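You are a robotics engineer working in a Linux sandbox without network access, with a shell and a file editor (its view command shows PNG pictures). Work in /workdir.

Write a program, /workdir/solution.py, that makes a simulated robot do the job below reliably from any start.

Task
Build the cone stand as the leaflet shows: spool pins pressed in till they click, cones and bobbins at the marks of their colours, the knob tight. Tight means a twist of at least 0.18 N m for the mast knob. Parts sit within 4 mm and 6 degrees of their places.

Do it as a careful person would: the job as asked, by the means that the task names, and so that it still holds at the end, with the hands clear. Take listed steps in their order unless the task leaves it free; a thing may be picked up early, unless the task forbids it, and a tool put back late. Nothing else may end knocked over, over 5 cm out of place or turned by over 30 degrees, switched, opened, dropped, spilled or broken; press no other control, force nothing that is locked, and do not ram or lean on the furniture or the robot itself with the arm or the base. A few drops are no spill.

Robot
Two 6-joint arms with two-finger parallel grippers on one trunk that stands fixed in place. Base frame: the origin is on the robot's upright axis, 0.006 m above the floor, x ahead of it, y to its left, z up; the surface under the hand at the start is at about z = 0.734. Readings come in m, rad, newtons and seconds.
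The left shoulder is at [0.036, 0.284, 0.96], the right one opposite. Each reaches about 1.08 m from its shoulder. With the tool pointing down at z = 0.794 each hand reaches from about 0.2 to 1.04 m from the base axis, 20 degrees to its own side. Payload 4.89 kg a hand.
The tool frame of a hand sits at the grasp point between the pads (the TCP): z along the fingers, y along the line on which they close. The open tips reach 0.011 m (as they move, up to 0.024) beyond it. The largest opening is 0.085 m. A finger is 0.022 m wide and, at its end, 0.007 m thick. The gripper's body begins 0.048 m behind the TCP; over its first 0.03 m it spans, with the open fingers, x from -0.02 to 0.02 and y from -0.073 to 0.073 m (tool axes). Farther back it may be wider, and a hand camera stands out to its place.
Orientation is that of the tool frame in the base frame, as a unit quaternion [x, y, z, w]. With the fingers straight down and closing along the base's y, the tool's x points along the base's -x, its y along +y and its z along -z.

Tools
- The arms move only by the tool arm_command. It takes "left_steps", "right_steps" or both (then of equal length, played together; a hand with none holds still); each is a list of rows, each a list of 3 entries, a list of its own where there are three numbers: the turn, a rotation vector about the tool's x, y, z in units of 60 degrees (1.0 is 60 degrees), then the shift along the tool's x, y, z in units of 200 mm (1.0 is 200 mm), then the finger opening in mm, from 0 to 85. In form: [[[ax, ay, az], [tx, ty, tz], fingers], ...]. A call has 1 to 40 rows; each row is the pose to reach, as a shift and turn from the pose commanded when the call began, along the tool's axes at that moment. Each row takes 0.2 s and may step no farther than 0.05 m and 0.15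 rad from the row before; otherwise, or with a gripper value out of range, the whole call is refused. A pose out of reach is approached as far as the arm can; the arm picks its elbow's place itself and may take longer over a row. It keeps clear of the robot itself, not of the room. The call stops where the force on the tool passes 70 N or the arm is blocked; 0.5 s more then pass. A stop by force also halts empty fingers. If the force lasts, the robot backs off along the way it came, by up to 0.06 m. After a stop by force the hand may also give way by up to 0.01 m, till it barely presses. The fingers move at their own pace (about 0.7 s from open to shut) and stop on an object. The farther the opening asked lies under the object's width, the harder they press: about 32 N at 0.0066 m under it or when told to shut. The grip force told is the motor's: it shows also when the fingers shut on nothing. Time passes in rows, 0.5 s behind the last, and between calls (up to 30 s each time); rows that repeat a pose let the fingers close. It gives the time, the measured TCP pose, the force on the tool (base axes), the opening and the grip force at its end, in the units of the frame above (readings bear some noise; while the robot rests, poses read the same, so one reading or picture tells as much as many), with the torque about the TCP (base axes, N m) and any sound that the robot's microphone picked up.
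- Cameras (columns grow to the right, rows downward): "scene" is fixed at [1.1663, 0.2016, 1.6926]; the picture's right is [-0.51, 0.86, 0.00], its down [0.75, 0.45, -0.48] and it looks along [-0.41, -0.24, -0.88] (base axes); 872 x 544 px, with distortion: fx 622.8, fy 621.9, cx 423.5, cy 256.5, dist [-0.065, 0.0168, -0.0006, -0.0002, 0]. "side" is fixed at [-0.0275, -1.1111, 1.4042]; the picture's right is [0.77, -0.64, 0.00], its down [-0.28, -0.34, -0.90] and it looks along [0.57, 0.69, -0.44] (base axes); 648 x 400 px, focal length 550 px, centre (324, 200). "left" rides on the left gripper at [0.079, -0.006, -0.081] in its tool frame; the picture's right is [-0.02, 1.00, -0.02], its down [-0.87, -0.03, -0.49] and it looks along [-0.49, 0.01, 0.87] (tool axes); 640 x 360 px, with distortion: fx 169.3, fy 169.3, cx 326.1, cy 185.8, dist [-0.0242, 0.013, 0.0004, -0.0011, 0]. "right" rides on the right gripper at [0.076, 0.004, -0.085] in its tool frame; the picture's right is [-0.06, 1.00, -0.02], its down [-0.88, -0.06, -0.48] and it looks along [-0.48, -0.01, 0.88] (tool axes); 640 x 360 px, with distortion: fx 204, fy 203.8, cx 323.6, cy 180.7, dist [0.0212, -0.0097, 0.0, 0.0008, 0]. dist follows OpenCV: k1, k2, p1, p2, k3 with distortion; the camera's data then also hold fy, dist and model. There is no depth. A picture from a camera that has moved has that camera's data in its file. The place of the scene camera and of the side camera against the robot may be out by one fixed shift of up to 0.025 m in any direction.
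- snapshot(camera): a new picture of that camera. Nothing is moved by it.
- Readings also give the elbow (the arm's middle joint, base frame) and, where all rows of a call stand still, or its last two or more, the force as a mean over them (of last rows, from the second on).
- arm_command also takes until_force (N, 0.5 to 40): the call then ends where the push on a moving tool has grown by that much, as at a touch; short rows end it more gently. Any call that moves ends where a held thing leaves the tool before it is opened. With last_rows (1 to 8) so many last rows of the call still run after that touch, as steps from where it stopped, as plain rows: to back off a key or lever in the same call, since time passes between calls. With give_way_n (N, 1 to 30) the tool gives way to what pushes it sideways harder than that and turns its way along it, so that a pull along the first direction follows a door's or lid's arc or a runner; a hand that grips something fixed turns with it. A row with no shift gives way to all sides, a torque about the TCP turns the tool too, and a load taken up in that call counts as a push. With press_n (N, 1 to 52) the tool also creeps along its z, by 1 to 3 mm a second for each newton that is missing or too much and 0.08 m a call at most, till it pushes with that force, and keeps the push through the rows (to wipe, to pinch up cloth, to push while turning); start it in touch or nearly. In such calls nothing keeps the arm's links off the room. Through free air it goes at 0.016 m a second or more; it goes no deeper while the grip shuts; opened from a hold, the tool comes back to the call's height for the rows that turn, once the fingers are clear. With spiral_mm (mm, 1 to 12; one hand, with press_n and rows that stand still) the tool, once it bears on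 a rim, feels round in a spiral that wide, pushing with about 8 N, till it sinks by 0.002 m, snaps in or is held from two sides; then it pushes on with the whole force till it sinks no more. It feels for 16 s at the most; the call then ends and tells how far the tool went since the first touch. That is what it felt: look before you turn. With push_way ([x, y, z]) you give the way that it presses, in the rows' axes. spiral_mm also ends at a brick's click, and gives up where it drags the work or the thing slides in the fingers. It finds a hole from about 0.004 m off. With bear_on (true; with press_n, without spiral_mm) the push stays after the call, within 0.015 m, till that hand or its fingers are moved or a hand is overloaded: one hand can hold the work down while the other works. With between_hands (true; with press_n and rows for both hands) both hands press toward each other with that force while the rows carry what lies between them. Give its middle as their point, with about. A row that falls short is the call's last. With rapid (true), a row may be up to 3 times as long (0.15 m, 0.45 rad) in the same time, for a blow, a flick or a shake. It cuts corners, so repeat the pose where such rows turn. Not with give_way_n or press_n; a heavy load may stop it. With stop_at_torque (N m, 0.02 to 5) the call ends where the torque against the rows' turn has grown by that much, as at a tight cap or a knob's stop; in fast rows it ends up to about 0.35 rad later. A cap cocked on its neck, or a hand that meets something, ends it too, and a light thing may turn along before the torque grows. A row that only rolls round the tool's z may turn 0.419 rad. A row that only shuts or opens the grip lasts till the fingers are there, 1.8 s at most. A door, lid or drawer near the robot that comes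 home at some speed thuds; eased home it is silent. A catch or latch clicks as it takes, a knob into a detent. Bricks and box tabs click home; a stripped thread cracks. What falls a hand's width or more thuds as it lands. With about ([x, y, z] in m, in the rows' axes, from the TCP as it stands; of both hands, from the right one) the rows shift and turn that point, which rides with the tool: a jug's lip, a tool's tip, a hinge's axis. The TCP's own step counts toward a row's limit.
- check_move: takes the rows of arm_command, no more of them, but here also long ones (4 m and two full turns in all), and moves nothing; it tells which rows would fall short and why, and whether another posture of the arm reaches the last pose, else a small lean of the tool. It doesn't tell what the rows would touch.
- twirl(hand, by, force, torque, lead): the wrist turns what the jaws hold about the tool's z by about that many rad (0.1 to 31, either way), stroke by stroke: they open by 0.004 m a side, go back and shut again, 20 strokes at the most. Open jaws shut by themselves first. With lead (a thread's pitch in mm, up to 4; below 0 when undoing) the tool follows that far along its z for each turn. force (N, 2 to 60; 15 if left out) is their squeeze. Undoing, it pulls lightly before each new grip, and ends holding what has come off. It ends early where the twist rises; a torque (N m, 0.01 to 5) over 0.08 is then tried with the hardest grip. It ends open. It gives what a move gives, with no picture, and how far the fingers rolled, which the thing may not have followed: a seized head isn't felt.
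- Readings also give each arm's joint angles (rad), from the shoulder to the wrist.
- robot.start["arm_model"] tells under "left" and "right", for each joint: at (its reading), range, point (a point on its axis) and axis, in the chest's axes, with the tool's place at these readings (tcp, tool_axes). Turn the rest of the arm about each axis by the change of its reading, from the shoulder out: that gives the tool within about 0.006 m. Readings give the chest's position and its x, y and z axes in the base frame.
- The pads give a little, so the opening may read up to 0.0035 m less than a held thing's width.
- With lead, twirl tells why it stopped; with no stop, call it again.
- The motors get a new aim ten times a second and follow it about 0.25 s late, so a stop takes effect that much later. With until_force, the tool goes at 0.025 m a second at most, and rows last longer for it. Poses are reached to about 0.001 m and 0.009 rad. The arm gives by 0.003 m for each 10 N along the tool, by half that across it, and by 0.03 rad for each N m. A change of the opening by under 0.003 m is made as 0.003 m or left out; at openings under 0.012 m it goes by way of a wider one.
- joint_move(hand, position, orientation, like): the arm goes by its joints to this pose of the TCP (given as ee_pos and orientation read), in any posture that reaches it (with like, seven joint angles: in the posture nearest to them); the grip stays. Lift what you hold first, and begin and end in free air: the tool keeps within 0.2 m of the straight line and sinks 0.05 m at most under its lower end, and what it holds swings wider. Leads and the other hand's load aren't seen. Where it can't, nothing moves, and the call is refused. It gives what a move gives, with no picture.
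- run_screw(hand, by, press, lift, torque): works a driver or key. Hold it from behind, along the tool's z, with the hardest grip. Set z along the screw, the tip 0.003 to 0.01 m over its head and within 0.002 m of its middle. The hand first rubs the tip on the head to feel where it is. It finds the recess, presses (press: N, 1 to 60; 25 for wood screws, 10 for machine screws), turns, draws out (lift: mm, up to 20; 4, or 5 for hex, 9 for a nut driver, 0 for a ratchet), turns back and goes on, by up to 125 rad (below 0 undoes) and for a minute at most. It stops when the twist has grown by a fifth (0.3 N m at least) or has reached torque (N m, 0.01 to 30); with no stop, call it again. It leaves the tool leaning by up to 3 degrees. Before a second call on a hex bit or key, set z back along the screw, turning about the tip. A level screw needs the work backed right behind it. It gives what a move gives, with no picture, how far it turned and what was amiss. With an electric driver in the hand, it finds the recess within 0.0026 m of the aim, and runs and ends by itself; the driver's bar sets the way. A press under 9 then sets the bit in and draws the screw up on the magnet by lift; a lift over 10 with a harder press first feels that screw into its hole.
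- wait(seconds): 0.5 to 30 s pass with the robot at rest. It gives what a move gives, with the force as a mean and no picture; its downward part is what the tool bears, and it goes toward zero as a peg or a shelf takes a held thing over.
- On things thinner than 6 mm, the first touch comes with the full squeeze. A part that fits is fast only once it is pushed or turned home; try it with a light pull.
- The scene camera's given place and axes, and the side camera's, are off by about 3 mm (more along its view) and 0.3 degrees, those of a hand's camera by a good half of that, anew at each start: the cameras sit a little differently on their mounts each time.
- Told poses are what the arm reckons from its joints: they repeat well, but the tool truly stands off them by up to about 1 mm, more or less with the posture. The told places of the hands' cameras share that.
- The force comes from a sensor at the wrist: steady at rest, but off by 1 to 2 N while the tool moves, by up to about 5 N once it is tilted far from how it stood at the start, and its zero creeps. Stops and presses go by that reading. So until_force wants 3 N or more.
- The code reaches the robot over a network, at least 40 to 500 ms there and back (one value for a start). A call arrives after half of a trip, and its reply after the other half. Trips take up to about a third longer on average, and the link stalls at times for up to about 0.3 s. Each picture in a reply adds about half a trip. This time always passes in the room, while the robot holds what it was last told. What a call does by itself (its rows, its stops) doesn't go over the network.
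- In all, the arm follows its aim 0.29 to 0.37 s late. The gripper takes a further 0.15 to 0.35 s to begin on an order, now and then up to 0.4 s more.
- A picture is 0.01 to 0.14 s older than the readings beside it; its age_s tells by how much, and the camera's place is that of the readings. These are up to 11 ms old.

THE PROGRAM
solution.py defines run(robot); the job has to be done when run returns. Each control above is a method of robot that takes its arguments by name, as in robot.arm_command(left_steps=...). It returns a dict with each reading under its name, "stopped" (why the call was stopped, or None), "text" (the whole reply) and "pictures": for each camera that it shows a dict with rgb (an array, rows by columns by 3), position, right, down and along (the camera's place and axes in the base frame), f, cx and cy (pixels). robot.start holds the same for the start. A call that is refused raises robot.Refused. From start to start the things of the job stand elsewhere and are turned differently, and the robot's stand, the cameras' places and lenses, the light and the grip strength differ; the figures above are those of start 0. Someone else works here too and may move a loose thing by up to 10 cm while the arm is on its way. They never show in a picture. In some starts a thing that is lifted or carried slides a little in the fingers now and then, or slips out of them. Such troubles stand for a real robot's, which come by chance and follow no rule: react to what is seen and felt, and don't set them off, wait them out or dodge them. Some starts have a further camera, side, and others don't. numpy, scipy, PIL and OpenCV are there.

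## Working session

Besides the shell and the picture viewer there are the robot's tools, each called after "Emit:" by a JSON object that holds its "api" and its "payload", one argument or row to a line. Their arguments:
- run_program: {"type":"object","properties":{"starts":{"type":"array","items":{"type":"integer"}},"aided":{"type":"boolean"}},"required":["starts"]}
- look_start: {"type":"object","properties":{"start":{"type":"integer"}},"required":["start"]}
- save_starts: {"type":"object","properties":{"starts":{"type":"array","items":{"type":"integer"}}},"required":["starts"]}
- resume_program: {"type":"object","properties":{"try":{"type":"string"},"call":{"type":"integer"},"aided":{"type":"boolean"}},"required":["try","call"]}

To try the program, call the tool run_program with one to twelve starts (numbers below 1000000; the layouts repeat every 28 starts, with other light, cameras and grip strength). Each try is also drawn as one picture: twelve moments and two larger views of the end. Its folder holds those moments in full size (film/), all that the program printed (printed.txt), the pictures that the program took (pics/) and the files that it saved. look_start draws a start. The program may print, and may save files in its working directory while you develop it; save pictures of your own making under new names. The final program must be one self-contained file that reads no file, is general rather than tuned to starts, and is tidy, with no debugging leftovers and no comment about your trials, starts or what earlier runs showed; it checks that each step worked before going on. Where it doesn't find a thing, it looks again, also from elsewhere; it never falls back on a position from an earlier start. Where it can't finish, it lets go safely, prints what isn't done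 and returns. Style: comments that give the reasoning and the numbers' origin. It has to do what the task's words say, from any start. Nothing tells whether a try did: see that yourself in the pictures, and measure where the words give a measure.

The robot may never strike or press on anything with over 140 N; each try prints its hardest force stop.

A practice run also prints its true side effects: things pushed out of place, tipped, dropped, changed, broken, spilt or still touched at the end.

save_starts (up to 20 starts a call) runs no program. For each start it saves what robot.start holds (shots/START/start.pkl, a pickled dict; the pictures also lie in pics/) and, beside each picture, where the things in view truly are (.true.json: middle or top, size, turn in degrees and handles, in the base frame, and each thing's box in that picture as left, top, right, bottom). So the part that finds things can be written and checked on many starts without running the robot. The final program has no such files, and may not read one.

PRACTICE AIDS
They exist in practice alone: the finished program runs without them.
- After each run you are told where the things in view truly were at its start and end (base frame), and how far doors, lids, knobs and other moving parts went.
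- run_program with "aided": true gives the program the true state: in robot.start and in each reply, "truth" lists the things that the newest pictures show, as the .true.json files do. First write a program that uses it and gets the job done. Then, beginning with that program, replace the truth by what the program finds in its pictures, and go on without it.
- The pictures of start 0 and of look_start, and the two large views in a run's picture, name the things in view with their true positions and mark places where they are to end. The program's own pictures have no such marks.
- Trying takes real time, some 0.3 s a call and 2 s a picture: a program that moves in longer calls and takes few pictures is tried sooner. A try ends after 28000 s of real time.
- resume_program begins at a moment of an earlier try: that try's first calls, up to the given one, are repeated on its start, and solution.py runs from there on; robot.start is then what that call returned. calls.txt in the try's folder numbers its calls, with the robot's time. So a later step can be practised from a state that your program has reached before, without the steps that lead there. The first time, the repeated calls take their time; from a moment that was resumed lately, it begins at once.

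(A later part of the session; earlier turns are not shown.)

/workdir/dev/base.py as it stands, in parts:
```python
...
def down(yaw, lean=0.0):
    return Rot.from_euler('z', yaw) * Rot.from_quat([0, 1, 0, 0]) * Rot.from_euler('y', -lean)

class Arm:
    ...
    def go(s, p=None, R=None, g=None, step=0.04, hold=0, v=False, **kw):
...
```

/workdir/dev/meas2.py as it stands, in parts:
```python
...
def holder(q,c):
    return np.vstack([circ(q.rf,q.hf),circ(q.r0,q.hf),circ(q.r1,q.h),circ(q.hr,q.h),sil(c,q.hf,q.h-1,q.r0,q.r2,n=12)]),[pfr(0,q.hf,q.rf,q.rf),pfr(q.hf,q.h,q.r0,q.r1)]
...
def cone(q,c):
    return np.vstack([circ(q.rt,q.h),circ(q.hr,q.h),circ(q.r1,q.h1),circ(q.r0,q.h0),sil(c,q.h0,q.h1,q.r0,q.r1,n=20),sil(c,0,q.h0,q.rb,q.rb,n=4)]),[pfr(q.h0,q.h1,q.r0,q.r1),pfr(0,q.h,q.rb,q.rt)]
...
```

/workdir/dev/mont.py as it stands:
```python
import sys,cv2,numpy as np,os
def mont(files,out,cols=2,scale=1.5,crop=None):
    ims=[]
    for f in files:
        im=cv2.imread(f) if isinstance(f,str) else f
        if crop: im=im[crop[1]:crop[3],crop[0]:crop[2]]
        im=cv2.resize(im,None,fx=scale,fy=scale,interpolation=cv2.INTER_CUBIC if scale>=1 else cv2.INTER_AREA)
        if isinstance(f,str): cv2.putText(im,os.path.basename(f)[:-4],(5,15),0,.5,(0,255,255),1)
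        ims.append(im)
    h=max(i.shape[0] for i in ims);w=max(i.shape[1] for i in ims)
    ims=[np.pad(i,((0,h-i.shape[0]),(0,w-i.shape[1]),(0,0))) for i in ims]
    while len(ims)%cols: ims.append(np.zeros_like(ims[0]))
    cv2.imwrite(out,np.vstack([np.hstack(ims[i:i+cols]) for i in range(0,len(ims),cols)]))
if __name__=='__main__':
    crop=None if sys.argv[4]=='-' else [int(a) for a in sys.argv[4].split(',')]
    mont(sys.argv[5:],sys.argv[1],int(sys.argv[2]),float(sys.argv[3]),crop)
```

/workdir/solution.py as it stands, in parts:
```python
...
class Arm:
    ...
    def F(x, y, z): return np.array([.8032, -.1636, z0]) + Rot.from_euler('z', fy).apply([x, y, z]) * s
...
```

Emit:
{"api": "run_program", "payload": {
  "starts": [0],
  "aided": true
}}

```text
start 0: the program ran to its end; ended at 402 s after 168 calls; force stops 0; side effects: the hand isn't clear of wj mast; picture: runs/005_start0/film.png
truly, at the start (base frame, m): cone stand foot middle [0.803, -0.164, 0.756], turned -95.0 degrees; cone holder middle [0.779, -0.457, 0.751], turned -19.0 degrees; thread cone middle [0.668, 0.127, 0.783], turned -106.0 degrees; cone holder middle [0.637, -0.622, 0.751], turned 174.0 degrees; thread cone middle [0.927, 0.086, 0.783], turned -22.0 degrees; cone holder middle [0.674, -0.481, 0.751], turned -158.0 degrees; thread cone middle [0.77, 0.043, 0.783], turned 77.0 degrees; cone holder middle [0.588, -0.565, 0.751], turned 91.0 degrees; thread cone middle [0.799, 0.113, 0.783], turned 127.0 degrees; wound bobbin middle [0.638, 0.015, 0.74], turned 163.0 degrees; wound bobbin middle [0.603, -0.369, 0.74], turned 0.0 degrees; guide mast middle [0.855, -0.598, 0.832], turned 98.0 degrees; thread guide bar middle [0.763, 0.262, 0.753],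 turned 14.0 degrees; spool pin middle [0.86, -0.443, 0.776], turned 105.0 degrees; spool pin middle [0.863, -0.482, 0.776], turned 72.0 degrees; spool pin middle [0.866, -0.521, 0.776], turned 53.0 degrees
truly, at the end (base frame, m): cone stand foot middle [0.803, -0.164, 0.756], turned -95.0 degrees; cone holder middle [0.779, -0.457, 0.751], turned -19.0 degrees; thread cone middle [0.668, 0.127, 0.783], turned -106.0 degrees; cone holder middle [0.637, -0.622, 0.751], turned 174.0 degrees; thread cone middle [0.927, 0.086, 0.783], turned -22.0 degrees; cone holder middle [0.792, -0.277, 0.781], turned -157.0 degrees; thread cone middle [0.797, -0.202, 0.816], turned 77.0 degrees; cone holder middle [0.798, -0.202, 0.781], turned 91.0 degrees; thread cone middle [0.799, 0.113, 0.783], turned 127.0 degrees; wound bobbin middle [0.638, 0.015, 0.74], turned 163.0 degrees; wound bobbin middle [0.744, -0.235, 0.754], turned 0.0 degrees; guide mast middle [0.855, -0.168, 0.84], turned 84.0 degrees; thread guide bar middle [0.699, -0.121, 0.74], turned 91.0 degrees; spool pin middle [0.792, -0.277, 0.784], turned 8.0 degrees; spool pin middle [0.798, -0.202, 0.785], turned -24.0 degrees; spool pin middle [0.866, -0.521, 0.776], turned 53.0 degrees
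 -0.6] [0.05, -0.03, 0.02] w 0.0263 31.9
right cmd [ 0.6299 -0.1741  1.001 ] err [-0.4  1.1  0.7] [ 0.     0.002 -0.002] None 249.6 F [-0.3, 1.0, -0.5] [-0.12, -0.04, 0.0] w 0.0263 32.1
  SNAP 35 knob []
right cmd [ 0.8553 -0.168   0.9876] err [ 0.3  0.4 -0.2] [ 0.     0.002 -0.002] None 251.8 F [-0.2, 1.2, -0.5] [-0.18, -0.03, 0.0] w 0.0263 31.5
right cmd [ 0.8553 -0.168   0.9676] err [-0.1  0.3 -0.6] [ 0.     0.002 -0.002] None 253.2 F [-0.4, 0.9, 0.6] [-0.12, -0.06, 0.01] w 0.0263 31.1
  SNAP 36 knob []
right cmd [ 0.8553 -0.168   0.9436] err [-0.2  0.3  9. ] [ 0.     0.002 -0.002] stopped in row 11 (right hand): the force on the tool changed by as much as was asked; the commanded pose now lies on the row's line, as far along as the tool got 256.3 F [-0.1, 0.5, 1.2] [-0.06, 0.03, 0.02] w 0.0263 31.7
    {'stopped in row 11 (right hand)': "the force on the tool changed by as much as was asked; the commanded pose now lies on the row's line, as far along as the tool got"}
  SNAP 37 knob []
[ 0.85528618 -0.1679738   0.94757221]
    {'stopped': None, 'time_s': 310.4, 'right_ee_pos': [0.8558, -0.1675, 0.9513], 'right_orientation': [-0.279, 0.96, -0.001, 0.001], 'right_force': [-0.3, 0.6, -0.2], 'right_mean force': [-0.32, 0.49, -0.27], 'right_torque': [-0.08, -0.04, -0.01], 'right_gripper_width': 0.0392, 'right_grasp_force': 0.0, 'right_joint angles': [0.147, 0.899, 0.0, 0.752, 1.653, 1.573, -0.419], 'right_elbow': [0.3881, -0.3649, 1.224], 'fingers rolled': 12.008, 'strokes': 6}
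    {'stopped': None, 'time_s': 354.3, 'right_ee_pos': [0.8554, -0.1696, 0.9493], 'right_orientation': [0.844, 0.536, -0.001, -0.002], 'right_force': [-1.1, 0.9, 0.5], 'right_mean force': [-0.95, 0.91, 0.64], 'right_torque': [-0.1, -0.16, 0.01], 'right_gripper_width': 0.0392, 'right_grasp_force': 0.0, 'right_joint angles': [0.143, 0.901, 0.0, 0.752, 1.649, 1.567, 2.154], 'right_elbow': [0.389, -0.3661, 1.2238], 'fingers rolled': 12.008, 'strokes': 5}
    {'stopped': 'the twist at the wrist rose to the torque asked for', 'time_s': 401.5, 'right_ee_pos': [0.8562, -0.1678, 0.949], 'right_orientation': [-0.177, 0.984, -0.006, -0.003], 'right_force': [-0.3, 1.1, -0.2], 'right_mean force': [-0.28, 0.93, -0.29], 'right_torque': [-0.13, -0.04, 0.01], 'right_gripper_width': 0.0403, 'right_grasp_force': 0.2, 'right_joint angles': [0.148, 0.909, 0.0, 0.738, 1.642, 1.583, -0.206], 'right_elbow': [0.3899, -0.3629, 1.221], 'fingers rolled': 7.749, 'strokes': 5}
  SNAP 38 knob []
  SNAP 39 knob []
```

```bash
cd /workdir; python3 - <<'E'
import re
L=open('runs/005_start0/printed.txt').read().split('\n')
for i,l in enumerate(L):
    if l.startswith(('left_','right_','chest','right joints','time_s','stopped in',"    {'stopped")): continue
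    if 'cmd' in l:
        nxt=' '.join(L[i+1:i+3])
        m=re.search(r'F \[.*?, .*?, (.*?)\]',l)
        if 'stopped' not in l and abs(float(m.group(1)))<2.5 and 'SNAP' not in L[i+1]: continue
        l=re.sub(r'stopped in row.*got','STOP',l); l=re.sub(r'\] \[[^\]]*\] (None|STOP)',r'] \1',l); l=re.sub(r' +',' ',l)[6:]; l=re.sub(r'\] \[[^\]]*\] w','] w',l)
    print(l[:420])
E
python3 - <<'E'
import sys; sys.path.insert(0,'dev')
from mont import mont
import pickle,cv2,numpy as np
P=pickle.load(open('runs/005_start0/pics.pkl','rb'))
ims=[]
for i in (1,2,5,6,7,14,15,22,26,27,29,30,31,36,37,38):
    im=np.clip(P[i][1]['rgb'][120:290,230:430,::-1]*1.5,0,255).astype(np.uint8); cv2.putText(im,str(i),(2,12),0,.4,(0,255,255),1); ims.append(im)
mont(ims,'v/a.png',4,2.2)
E
```

```text
cmd [ 0.603 -0.369 0.8403] err [-0.7 -0.2 -0.1] None 8.1 F [-0.5, 0.2, -0.4] w 0.0194 32.4
  SNAP 0 bobbin [([0.603, -0.369, 0.819], 0, [0.813, 0.825])]
cmd [ 0.7438 -0.2351 0.802 ] err [-0.6 0.4 0.2] None 11.1 F [-0.2, -0.4, 0.3] w 0.0194 31.5
  SNAP 1 bobbin [([0.744, -0.235, 0.784], 0, [0.778, 0.79])]
  SNAP 2 bobbin [([0.744, -0.235, 0.754], 0, [0.749, 0.76])]
cmd [ 0.7438 -0.2351 0.834 ] err [-0.1 -0.4 -0.6] None 17.9 F [-0.9, 0.1, -0.8] w 0.0349 0.0
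  SNAP 3 bobbin [([0.744, -0.235, 0.754], 0, [0.748, 0.759])]
cmd [ 0.86 -0.443 0.8655] err [-0.2 0. -0.3] None 28.8 F [-0.9, -0.1, -1.2] w 0.0076 31.6
  SNAP 4 pin [([0.859, -0.443, 0.825], 0, [0.789, 0.862]), ([0.863, -0.482, 0.776], 0, [0.739, 0.812])]
cmd [ 0.7912 -0.2773 0.8438] err [-0. -0.3 -0.4] None 33.6 F [-0.7, 0.0, 0.1] w 0.0076 31.6
  SNAP 5 pin [([0.791, -0.278, 0.804], 0, [0.767, 0.841])]
cmd [ 0.7912 -0.2773 0.8098] err [-0.1 -0.2 22.5] STOP 36.2 F [-0.2, 0.2, -2.6] w 0.0076 31.6
  SNAP 6 pin [([0.791, -0.278, 0.793], 1, [0.756, 0.829])]
cmd [ 0.7911 -0.2775 0.8278] err [0. 0.4 2.4] None 40.5 F [-0.3, 0.4, 3.2] w 0.0076 31.5
cmd [ 0.7911 -0.2775 0.8263] err [0.1 0.2 3.3] None 41.8 F [-0.8, 0.2, 5.6] w 0.0076 31.4
cmd [ 0.7911 -0.2775 0.8248] err [0.1 0.3 4.5] None 43.2 F [-1.4, 0.0, 6.5] w 0.0076 32.3
cmd [ 0.7912 -0.2772 0.8278] err [-0.1 0.2 0.7] None 44.5 F [-2.6, 0.2, 8.8] w 0.0076 31.7
cmd [ 0.7912 -0.2772 0.8263] err [-0.2 0.2 1.7] None 45.8 F [-2.4, 0.2, 10.3] w 0.0076 31.5
cmd [ 0.7912 -0.2772 0.8248] err [-0.2 0.1 -0. ] None 47.1 F [0.8, 0.9, 6.3] w 0.0076 32.2
    {'heard': 'snap'}
cmd [ 0.7912 -0.2772 0.8233] err [0. 0.1 0.7] None 48.5 F [-1.0, 0.8, 8.5] w 0.0076 32.0
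  SNAP 7 pin [([0.791, -0.277, 0.784], 1, [0.748, 0.821])]
cmd [ 0.7912 -0.2773 0.8998] err [-0.6 -0.4 -4.6] None 51.6 F [-0.6, 0.2, -1.0] w 0.0245 0.1
  SNAP 8 pin [([0.791, -0.277, 0.784], 1, [0.748, 0.821])]
cmd [ 0.863 -0.482 0.8655] err [0.5 0.1 0.9] None 61.1 F [0.4, -0.2, -0.7] w 0.0076 32.1
  SNAP 9 pin [([0.863, -0.482, 0.826], 0, [0.789, 0.862]), ([0.866, -0.521, 0.776], 0, [0.739, 0.812])]
cmd [ 0.7976 -0.2014 0.8438] err [-0.1 -0.1 0.4] None 66.0 F [0.1, 0.3, -0.7] w 0.0076 32.0
  SNAP 10 pin [([0.797, -0.202, 0.804], 0, [0.767, 0.84])]
cmd [ 0.7996 -0.2004 0.8418] err [ 0.3 -0.8 -53.4] [ 0.002 0.002 -0.002] stopped in row 6 (right hand): it sank and bears again, or is held from two sides; the commanded pose is now the measured one 74.3 F [-4.9, -0.1, 4.5] w 0.0076 31.6
    {'the right tool went since the first touch': [0.0003, -0.0005, -0.0418], 'heard': 'snap', 'stopped in row 6 (right hand)': 'it sank and bears again, or is held from two sides; the commanded pose is now the measured one'}
the right tool went since the first touch: [0.0003, -0.0005, -0.0418]
heard: snap
  SNAP 11 pin [([0.798, -0.201, 0.785], 0, [0.748, 0.821])]
cmd [ 0.7976 -0.2014 0.8998] err [ 0.8 -0.9 -1.1] None 77.8 F [-0.3, 0.5, -1.0] w 0.0256 0.0
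  SNAP 12 pin [([0.798, -0.201, 0.785], 0, [0.748, 0.821])]
cmd [ 0.674 -0.481 0.8816] err [ 0.2 0.3 -1.7] None 87.1 F [-0.9, 0.2, -1.7] w 0.0324 31.7
  SNAP 13 holder [([0.674, -0.481, 0.861], 0, [0.844, 0.878])]
cmd [ 0.7912 -0.2773 0.8659] err [ 0.9 0.3 -1.5] None 92.3 F [-0.4, 0.2, -0.5] w 0.0324 32.1
  SNAP 14 holder [([0.792, -0.277, 0.846], 0, [0.828, 0.863])]
cmd [ 0.7912 -0.2773 0.7989] err [0.9 0.1 0.6] STOP 98.0 F [0.0, 0.2, 0.2] w 0.0324 31.8
  SNAP 15 holder [([0.792, -0.277, 0.781], 0, [0.763, 0.798])]
cmd [ 0.7912 -0.2773 0.8809] err [-0. -0.3 -0.2] None 101.2 F [-1.0, -0.4, -0.5] w 0.0454 0.1
  SNAP 16 holder [([0.792, -0.277, 0.781], 0, [0.763, 0.798])]
cmd [ 0.588 -0.565 0.8816] err [-0.7 0.2 0.2] None 111.0 F [-0.2, -0.8, -1.0] w 0.032 31.9
  SNAP 17 holder [([0.588, -0.565, 0.862], 0, [0.845, 0.879])]
cmd [ 0.7976 -0.2014 0.8659] err [ 0.3 -0.4 -0.1] None 115.5 F [-0.7, 0.9, 0.5] w 0.032 32.4
  SNAP 18 holder [([0.798, -0.202, 0.846], 0, [0.829, 0.863])]
cmd [ 0.7976 -0.2014 0.7989] err [ 0.4 -0.4 1.4] None 121.1 F [-0.9, 0.4, 4.9] w 0.0324 32.0
  SNAP 19 holder [([0.798, -0.202, 0.781], 0, [0.763, 0.798])]
cmd [ 0.7976 -0.2014 0.8809] err [-0.3 0.2 -1.3] None 124.0 F [-0.3, -0.6, -0.8] w 0.0454 0.1
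  SNAP 20 holder [([0.798, -0.202, 0.781], 0, [0.763, 0.798])]
cmd [0.77 0.043 0.9263] err [ 0.2 0.4 -1.4] None 135.4 F [-0.5, 0.4, -0.8] w 0.0464 31.8
  SNAP 21 thread cone [([0.77, 0.043, 0.893], 0, [0.844, 0.942])]
cmd [ 0.7976 -0.2014 0.9145] err [-0.1 0.3 -1.7] None 139.2 F [-0.4, 0.1, -0.2] w 0.0464 32.1
  SNAP 22 thread cone [([0.797, -0.201, 0.881], 0, [0.832, 0.93])]
cmd [ 0.7976 -0.2014 0.8455] err [-0.1 -0.4 2.4] STOP 145.1 F [0.3, 0.0, -0.1] w 0.0464 31.5
  SNAP 23 thread cone [([0.797, -0.202, 0.816], 0, [0.767, 0.865])]
cmd [ 0.7976 -0.2014 0.9295] err [-0.7 0.6 0.5] None 148.1 F [0.2, 1.2, 0.4] w 0.0605 0.1
  SNAP 24 thread cone [([0.797, -0.202, 0.816], 0, [0.767, 0.865])]
cmd [ 0.855 -0.598 1.0492] err [-1. 0.4 -0.3] None 160.2 F [0.5, 0.1, -1.3] w 0.0176 31.9
  SNAP 25 mast [([0.855, -0.598, 0.982], 0, [0.889, 1.075])]
cmd [ 0.8553 -0.168 0.9412] err [ 0.3 0.3 -0.1] None 165.2 F [-0.2, -0.2, -0.4] w 0.0176 32.4
  SNAP 26 mast [([0.856, -0.168, 0.874], 0, [0.782, 0.967])]
cmd [ 0.8553 -0.168 0.8972] err [ 0. 0.6 10. ] STOP 170.2 F [-0.5, 2.0, 0.2] w 0.0176 32.1
  SNAP 27 mast [([0.856, -0.168, 0.84], 0, [0.748, 0.933])]
cmd [ 0.8553 -0.1674 0.9072] err [ 2.4 -1.5 -0.8] None 187.8 F [-10.7, 6.9, 7.8] w 0.0176 32.3
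    {'the right tool went since the first touch': [0.0025, -0.0015, -0.0007]}
  SNAP 28 mast [([0.857, -0.169, 0.84], 1, [0.748, 0.933])]
cmd [ 0.8553 -0.168 1.0172] err [ 3.8 -3.5 -3.9] None 191.3 F [0.5, 0.9, -1.1] w 0.0396 0.1
  SNAP 29 mast [([0.855, -0.168, 0.84], 0, [0.748, 0.933])]
md [0.763 0.262 0.9033] err [-0.2 0.5 0.1] None 203.1 F [-0.1, -0.5, -0.2] w 0.0191 32.1
  SNAP 30 bar [([0.763, 0.262, 0.883], 0, [0.877, 0.889])]
cmd [ 0.7 -0.145 1.0005] err [ -1. 0.8 -153.8] [ 0.001 0.001 -0.003] stopped in row 5 (right hand): the held thing left the tool; the commanded pose is now the measured one 224.5 F [-0.3, 0.5, -0.4] w 0.0 26.0
  SNAP 31 bar [([0.699, -0.121, 0.74], 0, [0.734, 0.746])]
cmd [ 0.8532 -0.1929 0.9654] err [ 0. -0.4 -0.5] None 228.0 F [0.5, 0.7, 0.4] w 0.0 25.3
  SNAP 32 bar []
cmd [ 0.8532 -0.1929 0.9254] err [ 0.1 -0.5 -0.4] None 233.3 F [0.0, 0.2, 0.2] w 0.0 25.8
  SNAP 33 bar []
cmd [ 0.8532 -0.1929 0.9854] err [-0.3 0.4 -0.3] None 236.2 F [-0.4, -0.1, -0.5] w 0.04 0.2
  SNAP 34 bar []
knob [ 0.63002348 -0.17416659  0.7412    ]
knob [ 0.62994285 -0.17405241  0.7412    ]
cmd [ 0.6299 -0.1741 1.001 ] err [-0.4 1.1 0.7] None 249.6 F [-0.3, 1.0, -0.5] w 0.0263 32.1
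  SNAP 35 knob []
cmd [ 0.8553 -0.168 0.9676] err [-0.1 0.3 -0.6] None 253.2 F [-0.4, 0.9, 0.6] w 0.0263 31.1
  SNAP 36 knob []
cmd [ 0.8553 -0.168 0.9436] err [-0.2 0.3 9. ] STOP 256.3 F [-0.1, 0.5, 1.2] w 0.0263 31.7
  SNAP 37 knob []
[ 0.85528618 -0.1679738   0.94757221]
  SNAP 38 knob []
  SNAP 39 knob []
```

View /workdir/v/a.png

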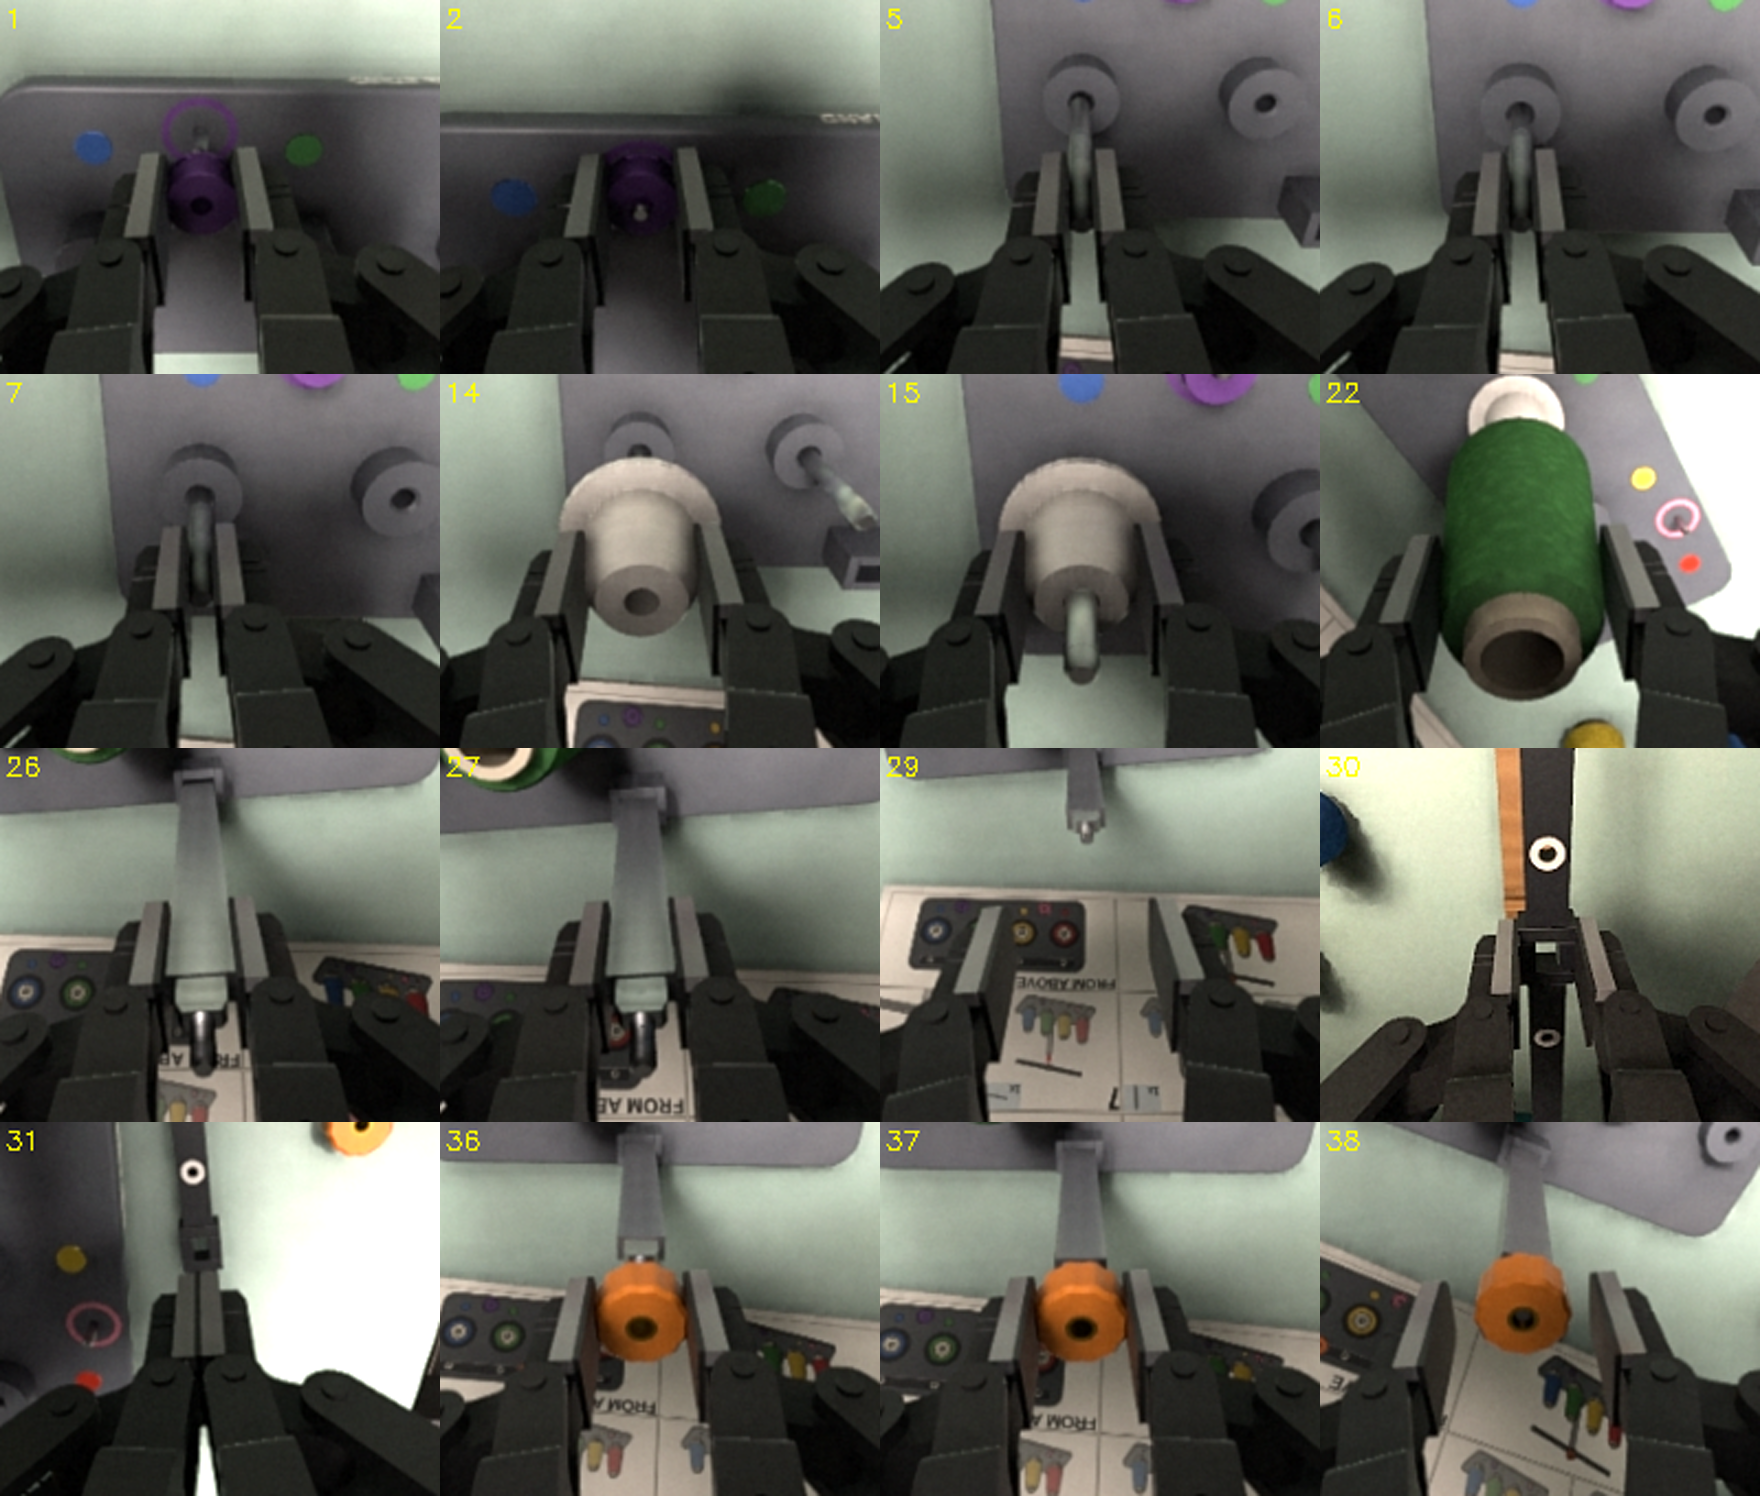

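```bash
cd /workdir; grep -n -B3 "left the tool" runs/005_start0/printed.txt | head -4 | cut -c1-200
cat > dev/kin.py <<'E'
def reach(side, p, R):
    sg = 1 if side == 'right' else -1
    z = R.apply([0, 0, 1.]); W = p - .242 * z - [.06, -.42 * sg, .96]
    psi = np.arctan2(W[1], W[0]) - sg * np.arcsin(.134 / np.hypot(*W[:2]))
    a = np.array([-np.sin(psi), np.cos(psi), 0]); e = np.cross(z, a); e /= np.linalg.norm(e)
    return np.linalg.norm(W - .1 * e - sg * .134 * a)
E
cat dev/base.py dev/kin.py > solution.py; cat >> solution.py <<'E'
def tip(w): return (24.3 - 57.15 + np.sqrt(57.15**2 - (w/2 - 5.2)**2)) / 1000
Z = np.array([0, 0, 1.])
def run(robot):
    L = Arm(robot, 'left'); A = Arm(robot, 'right')
    pics = []
    def snap(c, tag):
        o = robot.snapshot(camera=c); a = L if c == 'left' else A
        pics.append((tag, c, o['pictures'][c], {k: v for k, v in a.o.items() if k != 'truth'}, o['truth'])); return o['truth']
    try:
        for x, y, l in ((.62, .15, 0), (.86, .15, 0.1), (.86, .45, 0), (.62, .45, 0)):
            L.go([x, y, 1.02], down(0, l)); snap('left', 'survey')
        L.go([.42, .5, 1.05])
        for x, y, l in ((.62, -.2, 0), (.86, -.2, 0.1), (.86, -.55, 0), (.62, -.55, 0)):
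            A.go([x, y, 1.02], down(0, l)); snap('right', 'survey')
        A.go([.42, -.5, 1.05]); T = snap('scene', 'survey')
        f = [t for t in T if 'foot' in t['name']][0]; F = np.array(f['centre']); z0 = f['foot_top_z'][0]; s = f['size'][0] / .31
        A.go([F[0] - .05, F[1] - .05, 1.0])
        for yaw, dx, dy in ((0, -.03, -.03), (1.3, -.05, -.08)):
            A.go([F[0] + dx, F[1] + dy, z0 + .14], down(yaw, 0)); snap('right', 'foot')
        A.go([F[0] - .05, F[1] - .05, 1.0], down(0))
        P = np.mean([t['centre'] for t in T if 'pin' in t['name']], 0)
        A.go([P[0] - .05, P[1], 1.0], down(0, .15)); A.go([P[0] - .05, P[1], z0 + .13]); snap('right', 'rack'); A.go([P[0] - .05, P[1], 1.0])
        def near(T, p, tag): return min([t for t in T if tag in t['name']], key=lambda t: np.linalg.norm(np.array(t['centre']) - p))
        def carry(a, t, tag, h, g, yaw):
            p = np.r_[t['centre'][:2], t['foot_top_z'][0]]
            if reach(a.side, p + Z * .25, down(yaw)) > .805: return
            a.go(np.r_[p[:2], 1.0], down(yaw), g); a.go(p + Z * (h + .06)); u = near(snap(a.side, 'look ' + tag), t['centre'], tag)
            if np.linalg.norm(np.subtract(u['centre'], t['centre'])) > .002: print('EV MOVED', t, u); p[:2] = u['centre'][:2]; a.go(p + Z * (h + .06))
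            a.go(p + Z * h, step=.02); a.go(g=0)
            def chk(o, w):
                if o['stopped'] or w:
                    v = near(snap(a.side, 'held ' + tag), a.m, tag)
                    print('EV', tag, w, o['stopped'], o.get('heard'), 'lift', (a.m - p - Z * h).round(3), 'shift', (np.subtract(v['centre'], u['centre']) - (a.m - p - Z * h)).round(3), v['tilt'], v['yaw'] - u['yaw'], o[a.side + '_gripper_width'], o['time_s'])
                return o['stopped']
            if not (chk(a.go(p + Z * (h + .12), step=.02), 0) or chk(a.go(p + Z * (h + .12) + [-.08, 0, 0], step=.02), 0) or chk(a.go(p + Z * (h + .12), step=.02), 1)):
                a.go(p + Z * (h + .001), step=.02)
            a.go(g=g); a.go(np.r_[p[:2], 1.0])
        M = [t for t in T if 'mast' in t['name']]
        for t in [t for t in T if 'holder' in t['name'] and t['centre'][0] < .75 and t['centre'][1] < -.1 and all(np.linalg.norm(np.subtract(t['centre'], m['centre'])[:2]) > .13 for m in M)][:2]:
            carry(A, t, 'holder', tip(32) + .014, 55, 0)
        A.go([.45, -.5, 1.05])
        for t in sorted([t for t in T if 'thread cone' in t['name']], key=lambda t: t['centre'][0])[:2]:
            carry(L, t, 'thread cone', tip(45) + .07 * s, 62, 0)
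        for t in [t for t in T if 'bar' in t['name']]:
            B = np.array(t['centre']); L.go([B[0] - .04, B[1], 1.0], down(0, .15)); L.go([B[0] - .04, B[1], z0 + .14]); snap('left', 'bar')
    finally:
        pickle.dump(pics, open('pics.pkl', 'wb'))
E
sed -i 's/if o\[.stopped.\] or kw or np.linalg.norm(s.m - p) > 0.004: s.p = s.m/Rm = Rot.from_quat(o[s.side + "_orientation"])\n        if o["stopped"] or kw or np.linalg.norm(s.m - p) > 0.004 or (Rm * R.inv()).magnitude() > .02: s.p = s.m; s.R = Rm/' solution.py dev/base.py; sed -i 's/^        print(s.side, .cmd./        if o["stopped"]: print(s.side, "cmd"/' solution.py
```

```text
180-right cmd [ 0.7    -0.145   0.8205] err [-0.7  0.4  0.2] [ 0.     0.003 -0.003] None 220.0 F [-0.3, 0.2, 0.8] [-0.01, -0.04, 0.02] w 0.0396 0.1
181-right cmd [ 0.7    -0.145   0.7605] err [-1.1  1.5  0.2] [ 0.     0.003 -0.003] None 221.5 F [-0.3, 1.0, 0.0] [-0.13, -0.04, 0.02] w 0.0396 0.1
182-right cmd [ 0.7    -0.145   0.7605] err [-0.8  1.4  0.3] [ 0.     0.003 -0.003] None 223.1 F [-0.6, 0.7, 0.5] [-0.1, -0.08, 0.02] w 0.0137 31.6
183:right cmd [ 0.7    -0.145   1.0005] err [  -1.     0.8 -153.8] [ 0.001  0.001 -0.003] stopped in row 5 (right hand): the held thing left the tool; the commanded pose is now the measured one 224.5 
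```

Emit:
{"api": "run_program", "payload": {
  "starts": [33,39,46,52,53,54],
  "aided": true
}}

```text
start 33: the program ran to its end; ended at 95 s after 69 calls; force stops 0; side effects: none; picture: runs/006_start33/film.png
truly, at the start (base frame, m): cone stand foot middle [0.831, -0.01, 0.764], turned -108.0 degrees; cone holder middle [0.683, -0.166, 0.759], turned -79.0 degrees; thread cone middle [0.77, 0.2, 0.791], turned 150.0 degrees; cone holder middle [0.991, -0.264, 0.759], turned -22.0 degrees; thread cone middle [0.898, 0.273, 0.791], turned -81.0 degrees; cone holder middle [0.979, -0.095, 0.759], turned -114.0 degrees; thread cone middle [0.672, 0.259, 0.791], turned -79.0 degrees; cone holder middle [0.712, -0.304, 0.759], turned 128.0 degrees; thread cone middle [0.827, 0.281, 0.791], turned -72.0 degrees; wound bobbin middle [0.703, 0.002, 0.748], turned 53.0 degrees; wound bobbin middle [0.701, 0.046, 0.748], turned 16.0 degrees; guide mast middle [0.794, -0.376, 0.839], turned 38.0 degrees; thread guide bar middle [0.905, 0.436, 0.75], turned -16.0 degrees; spool pin middle [0.92, -0.277, 0.783], turned 153.0 degrees; spool pin middle [0.89, -0.301, 0.783], turned -121.0 degrees; spool pin middle [0.86, -0.324, 0.783], turned -128.0 degrees
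truly, at the end (base frame, m): cone stand foot middle [0.831, -0.01, 0.764], turned -108.0 degrees; cone holder middle [0.682, -0.166, 0.759], turned -78.0 degrees; thread cone middle [0.77, 0.2, 0.791], turned 150.0 degrees; cone holder middle [0.991, -0.264, 0.759], turned -22.0 degrees; thread cone middle [0.898, 0.273, 0.791], turned -81.0 degrees; cone holder middle [0.979, -0.095, 0.759], turned -114.0 degrees; thread cone middle [0.672, 0.259, 0.791], turned -79.0 degrees; cone holder middle [0.712, -0.304, 0.759], turned 128.0 degrees; thread cone middle [0.827, 0.281, 0.791], turned -72.0 degrees; wound bobbin middle [0.703, 0.002, 0.748], turned 53.0 degrees; wound bobbin middle [0.701, 0.046, 0.748], turned 16.0 degrees; guide mast middle [0.794, -0.376, 0.839], turned 38.0 degrees; thread guide bar middle [0.905, 0.436, 0.75], turned -16.0 degrees; spool pin middle [0.92, -0.277, 0.783], turned 153.0 degrees; spool pin middle [0.89, -0.301, 0.783], turned -121.0 degrees; spool pin middle [0.86, -0.324, 0.783], turned -128.0 degrees
EV holder 1 None None lift [0.   0.   0.12] shift [-0.001 -0.001  0.   ] 0 0.0 0.0312 48.6
EV thread cone 1 None None lift [-0.   -0.    0.12] shift [ 0.     0.    -0.001] 0 0.0 0.0432 71.0
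EV thread cone 1 None None lift [-0.     0.001  0.12 ] shift [ 0.    -0.001 -0.001] 0 0.0 0.0437 86.9

start 39: the program ran to its end; ended at 146 s after 81 calls; force stops 0; side effects: none; picture: runs/006_start39/film.png
truly, at the start (base frame, m): cone stand foot middle [0.848, -0.207, 0.76], turned -83.0 degrees; cone holder middle [0.686, -0.38, 0.756], turned 76.0 degrees; thread cone middle [0.895, 0.043, 0.789], turned -3.0 degrees; cone holder middle [0.725, -0.543, 0.756], turned 35.0 degrees; thread cone middle [0.617, -0.048, 0.789], turned -97.0 degrees; cone holder middle [1.002, -0.507, 0.756], turned 155.0 degrees; thread cone middle [0.659, 0.126, 0.789], turned -137.0 degrees; cone holder middle [0.713, -0.683, 0.756], turned 168.0 degrees; thread cone middle [0.779, 0.143, 0.789], turned -82.0 degrees; wound bobbin middle [0.596, -0.397, 0.744], turned 64.0 degrees; wound bobbin middle [0.794, -0.007, 0.744], turned -28.0 degrees; guide mast middle [0.881, -0.582, 0.839], turned 97.0 degrees; thread guide bar middle [0.98, 0.221, 0.744], turned 136.0 degrees; spool pin middle [0.854, -0.408, 0.781], turned 152.0 degrees; spool pin middle [0.864, -0.447, 0.781], turned -141.0 degrees; spool pin middle [0.875, -0.486, 0.781], turned -159.0 degrees
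truly, at the end (base frame, m): cone stand foot middle [0.848, -0.207, 0.76], turned -83.0 degrees; cone holder middle [0.685, -0.38, 0.756], turned 75.0 degrees; thread cone middle [0.895, 0.043, 0.789], turned -3.0 degrees; cone holder middle [0.725, -0.543, 0.756], turned 36.0 degrees; thread cone middle [0.616, -0.048, 0.789], turned -97.0 degrees; cone holder middle [1.002, -0.507, 0.756], turned 155.0 degrees; thread cone middle [0.658, 0.126, 0.789], turned -137.0 degrees; cone holder middle [0.713, -0.683, 0.756], turned 168.0 degrees; thread cone middle [0.779, 0.143, 0.789], turned -82.0 degrees; wound bobbin middle [0.596, -0.397, 0.744], turned 64.0 degrees; wound bobbin middle [0.794, -0.007, 0.744], turned -28.0 degrees; guide mast middle [0.881, -0.582, 0.839], turned 97.0 degrees; thread guide bar middle [0.98, 0.221, 0.744], turned 136.0 degrees; spool pin middle [0.854, -0.408, 0.781], turned 152.0 degrees; spool pin middle [0.864, -0.447, 0.781], turned -141.0 degrees; spool pin middle [0.875, -0.486, 0.781], turned -159.0 degrees
EV holder 1 None None lift [0.    0.001 0.12 ] shift [-0.001  0.    -0.   ] 0 0.0 0.0321 64.5
EV holder 1 None None lift [-0.     0.001  0.12 ] shift [ 0.  0. -0.] 0 0.0 0.0316 86.4
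EV thread cone 1 None None lift [0.    0.    0.121] shift [-0.001 -0.    -0.001] 0 0.0 0.0459 113.0
EV thread cone 1 None None lift [ 0.001 -0.     0.121] shift [-0.002  0.    -0.002] 0 0.0 0.0456 134.2

start 46: the program ran to its end; ended at 115 s after 81 calls; force stops 0; side effects: none; picture: runs/006_start46/film.png
truly, at the start (base frame, m): cone stand foot middle [0.835, -0.125, 0.763], turned -91.0 degrees; cone holder middle [0.848, -0.333, 0.759], turned 145.0 degrees; thread cone middle [0.743, 0.096, 0.792], turned -21.0 degrees; cone holder middle [0.745, -0.504, 0.759], turned 136.0 degrees; thread cone middle [0.875, 0.113, 0.792], turned -102.0 degrees; cone holder middle [0.659, -0.182, 0.759], turned -89.0 degrees; thread cone middle [0.643, 0.148, 0.792], turned -104.0 degrees; cone holder middle [1.025, -0.384, 0.759], turned -40.0 degrees; thread cone middle [0.844, 0.2, 0.792], turned -86.0 degrees; wound bobbin middle [0.634, -0.075, 0.747], turned -154.0 degrees; wound bobbin middle [0.679, -0.265, 0.747], turned 32.0 degrees; guide mast middle [0.918, -0.508, 0.844], turned 81.0 degrees; thread guide bar middle [0.709, 0.302, 0.76], turned 18.0 degrees; spool pin middle [0.946, -0.337, 0.785], turned 124.0 degrees; spool pin middle [0.94, -0.378, 0.785], turned -9.0 degrees; spool pin middle [0.933, -0.419, 0.785], turned 117.0 degrees
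truly, at the end (base frame, m): cone stand foot middle [0.835, -0.125, 0.763], turned -91.0 degrees; cone holder middle [0.848, -0.333, 0.759], turned 145.0 degrees; thread cone middle [0.743, 0.096, 0.792], turned -22.0 degrees; cone holder middle [0.746, -0.504, 0.759], turned 137.0 degrees; thread cone middle [0.875, 0.113, 0.792], turned -102.0 degrees; cone holder middle [0.66, -0.182, 0.759], turned -89.0 degrees; thread cone middle [0.643, 0.148, 0.792], turned -105.0 degrees; cone holder middle [1.025, -0.384, 0.759], turned -40.0 degrees; thread cone middle [0.844, 0.2, 0.792], turned -86.0 degrees; wound bobbin middle [0.634, -0.075, 0.747], turned -154.0 degrees; wound bobbin middle [0.679, -0.265, 0.747], turned 32.0 degrees; guide mast middle [0.918, -0.508, 0.844], turned 81.0 degrees; thread guide bar middle [0.709, 0.302, 0.76], turned 18.0 degrees; spool pin middle [0.946, -0.337, 0.785], turned 124.0 degrees; spool pin middle [0.94, -0.378, 0.785], turned -9.0 degrees; spool pin middle [0.933, -0.419, 0.785], turned 117.0 degrees
EV holder 1 None None lift [-0.001  0.     0.12 ] shift [ 0.001  0.001 -0.001] 0 0.0 0.034 49.3
EV holder 1 None None lift [-0.001 -0.001  0.12 ] shift [0.001 0.001 0.   ] 0 0.0 0.0344 67.4
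EV thread cone 1 None None lift [-0.    0.    0.12] shift [ 0. -0.  0.] 0 0.0 0.0464 89.0
EV thread cone 1 None None lift [-0.    -0.     0.119] shift [ 0.    -0.001  0.001] 0 0.0 0.0475 105.7

start 52: the program ran to its end; ended at 127 s after 69 calls; force stops 0; side effects: none; picture: runs/006_start52/film.png
truly, at the start (base frame, m): cone stand foot middle [0.847, -0.074, 0.761], turned -75.0 degrees; cone holder middle [0.791, -0.369, 0.757], turned 42.0 degrees; thread cone middle [0.786, 0.115, 0.788], turned 178.0 degrees; cone holder middle [0.647, -0.334, 0.757], turned 97.0 degrees; thread cone middle [0.681, 0.238, 0.788], turned -112.0 degrees; cone holder middle [0.614, -0.051, 0.757], turned -146.0 degrees; thread cone middle [0.669, 0.125, 0.788], turned -63.0 degrees; cone holder middle [0.769, -0.279, 0.757], turned 18.0 degrees; thread cone middle [0.907, 0.255, 0.788], turned 56.0 degrees; wound bobbin middle [0.681, -0.169, 0.746], turned -176.0 degrees; wound bobbin middle [0.61, 0.133, 0.746], turned 83.0 degrees; guide mast middle [0.966, -0.493, 0.837], turned 93.0 degrees; thread guide bar middle [0.901, 0.339, 0.758], turned -17.0 degrees; spool pin middle [0.957, -0.331, 0.781], turned -167.0 degrees; spool pin middle [0.959, -0.37, 0.781], turned -114.0 degrees; spool pin middle [0.961, -0.409, 0.781], turned -67.0 degrees
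truly, at the end (base frame, m): cone stand foot middle [0.847, -0.074, 0.761], turned -75.0 degrees; cone holder middle [0.791, -0.369, 0.757], turned 42.0 degrees; thread cone middle [0.786, 0.115, 0.788], turned 178.0 degrees; cone holder middle [0.648, -0.334, 0.757], turned 98.0 degrees; thread cone middle [0.681, 0.238, 0.788], turned -111.0 degrees; cone holder middle [0.614, -0.051, 0.757], turned -146.0 degrees; thread cone middle [0.669, 0.125, 0.788], turned -64.0 degrees; cone holder middle [0.769, -0.279, 0.757], turned 18.0 degrees; thread cone middle [0.907, 0.255, 0.788], turned 56.0 degrees; wound bobbin middle [0.681, -0.169, 0.746], turned -176.0 degrees; wound bobbin middle [0.61, 0.133, 0.746], turned 83.0 degrees; guide mast middle [0.966, -0.493, 0.837], turned 93.0 degrees; thread guide bar middle [0.901, 0.339, 0.758], turned -17.0 degrees; spool pin middle [0.957, -0.331, 0.781], turned -167.0 degrees; spool pin middle [0.959, -0.37, 0.781], turned -114.0 degrees; spool pin middle [0.961, -0.409, 0.781], turned -67.0 degrees
EV holder 1 None None lift [0.001 0.    0.12 ] shift [ 0.    -0.    -0.001] 0 0.0 0.0316 68.3
EV thread cone 1 None None lift [0.   0.   0.12] shift [-0.001  0.001  0.   ] 0 0.0 0.044 94.0
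EV thread cone 1 None None lift [0.   0.   0.12] shift [0. 0. 0.] 0 0.0 0.0431 115.0

start 53: the program ran to its end; ended at 121 s after 81 calls; force stops 0; side effects: none; picture: runs/006_start53/film.png
truly, at the start (base frame, m): cone stand foot middle [0.826, -0.018, 0.769], turned 163.0 degrees; cone holder middle [0.961, -0.398, 0.764], turned 58.0 degrees; thread cone middle [0.765, 0.14, 0.797], turned -153.0 degrees; cone holder middle [0.634, -0.177, 0.764], turned -108.0 degrees; thread cone middle [0.61, 0.256, 0.797], turned 19.0 degrees; cone holder middle [0.863, -0.241, 0.764], turned 79.0 degrees; thread cone middle [0.846, 0.244, 0.797], turned -86.0 degrees; cone holder middle [0.656, -0.287, 0.764], turned 66.0 degrees; thread cone middle [0.686, 0.149, 0.797], turned 65.0 degrees; wound bobbin middle [0.61, -0.027, 0.752], turned -43.0 degrees; wound bobbin middle [0.629, 0.096, 0.752], turned -21.0 degrees; guide mast middle [0.825, -0.501, 0.847], turned 96.0 degrees; thread guide bar middle [0.737, 0.425, 0.752], turned -158.0 degrees; spool pin middle [0.806, -0.333, 0.789], turned -72.0 degrees; spool pin middle [0.811, -0.373, 0.789], turned 129.0 degrees; spool pin middle [0.815, -0.413, 0.789], turned -151.0 degrees
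truly, at the end (base frame, m): cone stand foot middle [0.826, -0.018, 0.769], turned 163.0 degrees; cone holder middle [0.961, -0.398, 0.764], turned 58.0 degrees; thread cone middle [0.765, 0.14, 0.797], turned -153.0 degrees; cone holder middle [0.635, -0.177, 0.764], turned -108.0 degrees; thread cone middle [0.61, 0.256, 0.797], turned 19.0 degrees; cone holder middle [0.863, -0.241, 0.764], turned 79.0 degrees; thread cone middle [0.846, 0.244, 0.797], turned -86.0 degrees; cone holder middle [0.656, -0.287, 0.764], turned 67.0 degrees; thread cone middle [0.686, 0.149, 0.797], turned 65.0 degrees; wound bobbin middle [0.61, -0.027, 0.752], turned -43.0 degrees; wound bobbin middle [0.629, 0.096, 0.752], turned -21.0 degrees; guide mast middle [0.825, -0.501, 0.847], turned 96.0 degrees; thread guide bar middle [0.737, 0.425, 0.752], turned -158.0 degrees; spool pin middle [0.806, -0.333, 0.789], turned -72.0 degrees; spool pin middle [0.811, -0.373, 0.789], turned 129.0 degrees; spool pin middle [0.815, -0.413, 0.789], turned -151.0 degrees
EV holder 1 None None lift [0.   0.   0.12] shift [ 0.001 -0.    -0.   ] 0 0.0 0.0321 53.9
EV holder 1 None None lift [-0.   -0.    0.12] shift [-0.001  0.    -0.001] 0 0.0 0.0324 72.3
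EV thread cone 1 None None lift [0.   0.   0.12] shift [-0. -0. -0.] 0 0.0 0.0465 94.0
EV thread cone 1 None None lift [0.    0.001 0.12 ] shift [ 0.001  0.    -0.   ] 0 0.0 0.0459 110.2

start 54: the program ran to its end; ended at 105 s after 57 calls; force stops 0; side effects: none; picture: runs/006_start54/film.png
truly, at the start (base frame, m): cone stand foot middle [0.832, 0.035, 0.758], turned -80.0 degrees; cone holder middle [0.764, -0.289, 0.753], turned 104.0 degrees; thread cone middle [0.696, 0.192, 0.786], turned 27.0 degrees; cone holder middle [0.691, 0.023, 0.753], turned -125.0 degrees; thread cone middle [1.003, 0.253, 0.786], turned 147.0 degrees; cone holder middle [0.857, -0.184, 0.753], turned 20.0 degrees; thread cone middle [0.892, 0.242, 0.786], turned 1.0 degrees; cone holder middle [1.058, -0.342, 0.753], turned 62.0 degrees; thread cone middle [0.728, 0.288, 0.786], turned -106.0 degrees; wound bobbin middle [0.639, 0.141, 0.741], turned 32.0 degrees; wound bobbin middle [0.809, 0.286, 0.741], turned -100.0 degrees; guide mast middle [0.916, -0.399, 0.837], turned 91.0 degrees; thread guide bar middle [0.823, 0.534, 0.741], turned 26.0 degrees; spool pin middle [0.944, -0.218, 0.779], turned -157.0 degrees; spool pin middle [0.941, -0.259, 0.779], turned 36.0 degrees; spool pin middle [0.939, -0.3, 0.779], turned 119.0 degrees
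truly, at the end (base frame, m): cone stand foot middle [0.832, 0.035, 0.758], turned -80.0 degrees; cone holder middle [0.764, -0.289, 0.753], turned 104.0 degrees; thread cone middle [0.696, 0.192, 0.786], turned 27.0 degrees; cone holder middle [0.691, 0.023, 0.753], turned -125.0 degrees; thread cone middle [1.003, 0.253, 0.786], turned 147.0 degrees; cone holder middle [0.857, -0.184, 0.753], turned 20.0 degrees; thread cone middle [0.892, 0.242, 0.786], turned 1.0 degrees; cone holder middle [1.058, -0.342, 0.753], turned 62.0 degrees; thread cone middle [0.728, 0.288, 0.786], turned -106.0 degrees; wound bobbin middle [0.639, 0.141, 0.741], turned 32.0 degrees; wound bobbin middle [0.809, 0.286, 0.741], turned -100.0 degrees; guide mast middle [0.916, -0.399, 0.837], turned 91.0 degrees; thread guide bar middle [0.823, 0.534, 0.741], turned 26.0 degrees; spool pin middle [0.944, -0.218, 0.779], turned -157.0 degrees; spool pin middle [0.941, -0.259, 0.779], turned 36.0 degrees; spool pin middle [0.939, -0.3, 0.779], turned 119.0 degrees
EV thread cone 1 None None lift [ 0.   -0.    0.12] shift [0. 0. 0.] 0 0.0 0.0462 72.7
EV thread cone 1 None None lift [-0.    0.    0.12] shift [-0.001 -0.     0.   ] 0 0.0 0.0451 93.4
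```

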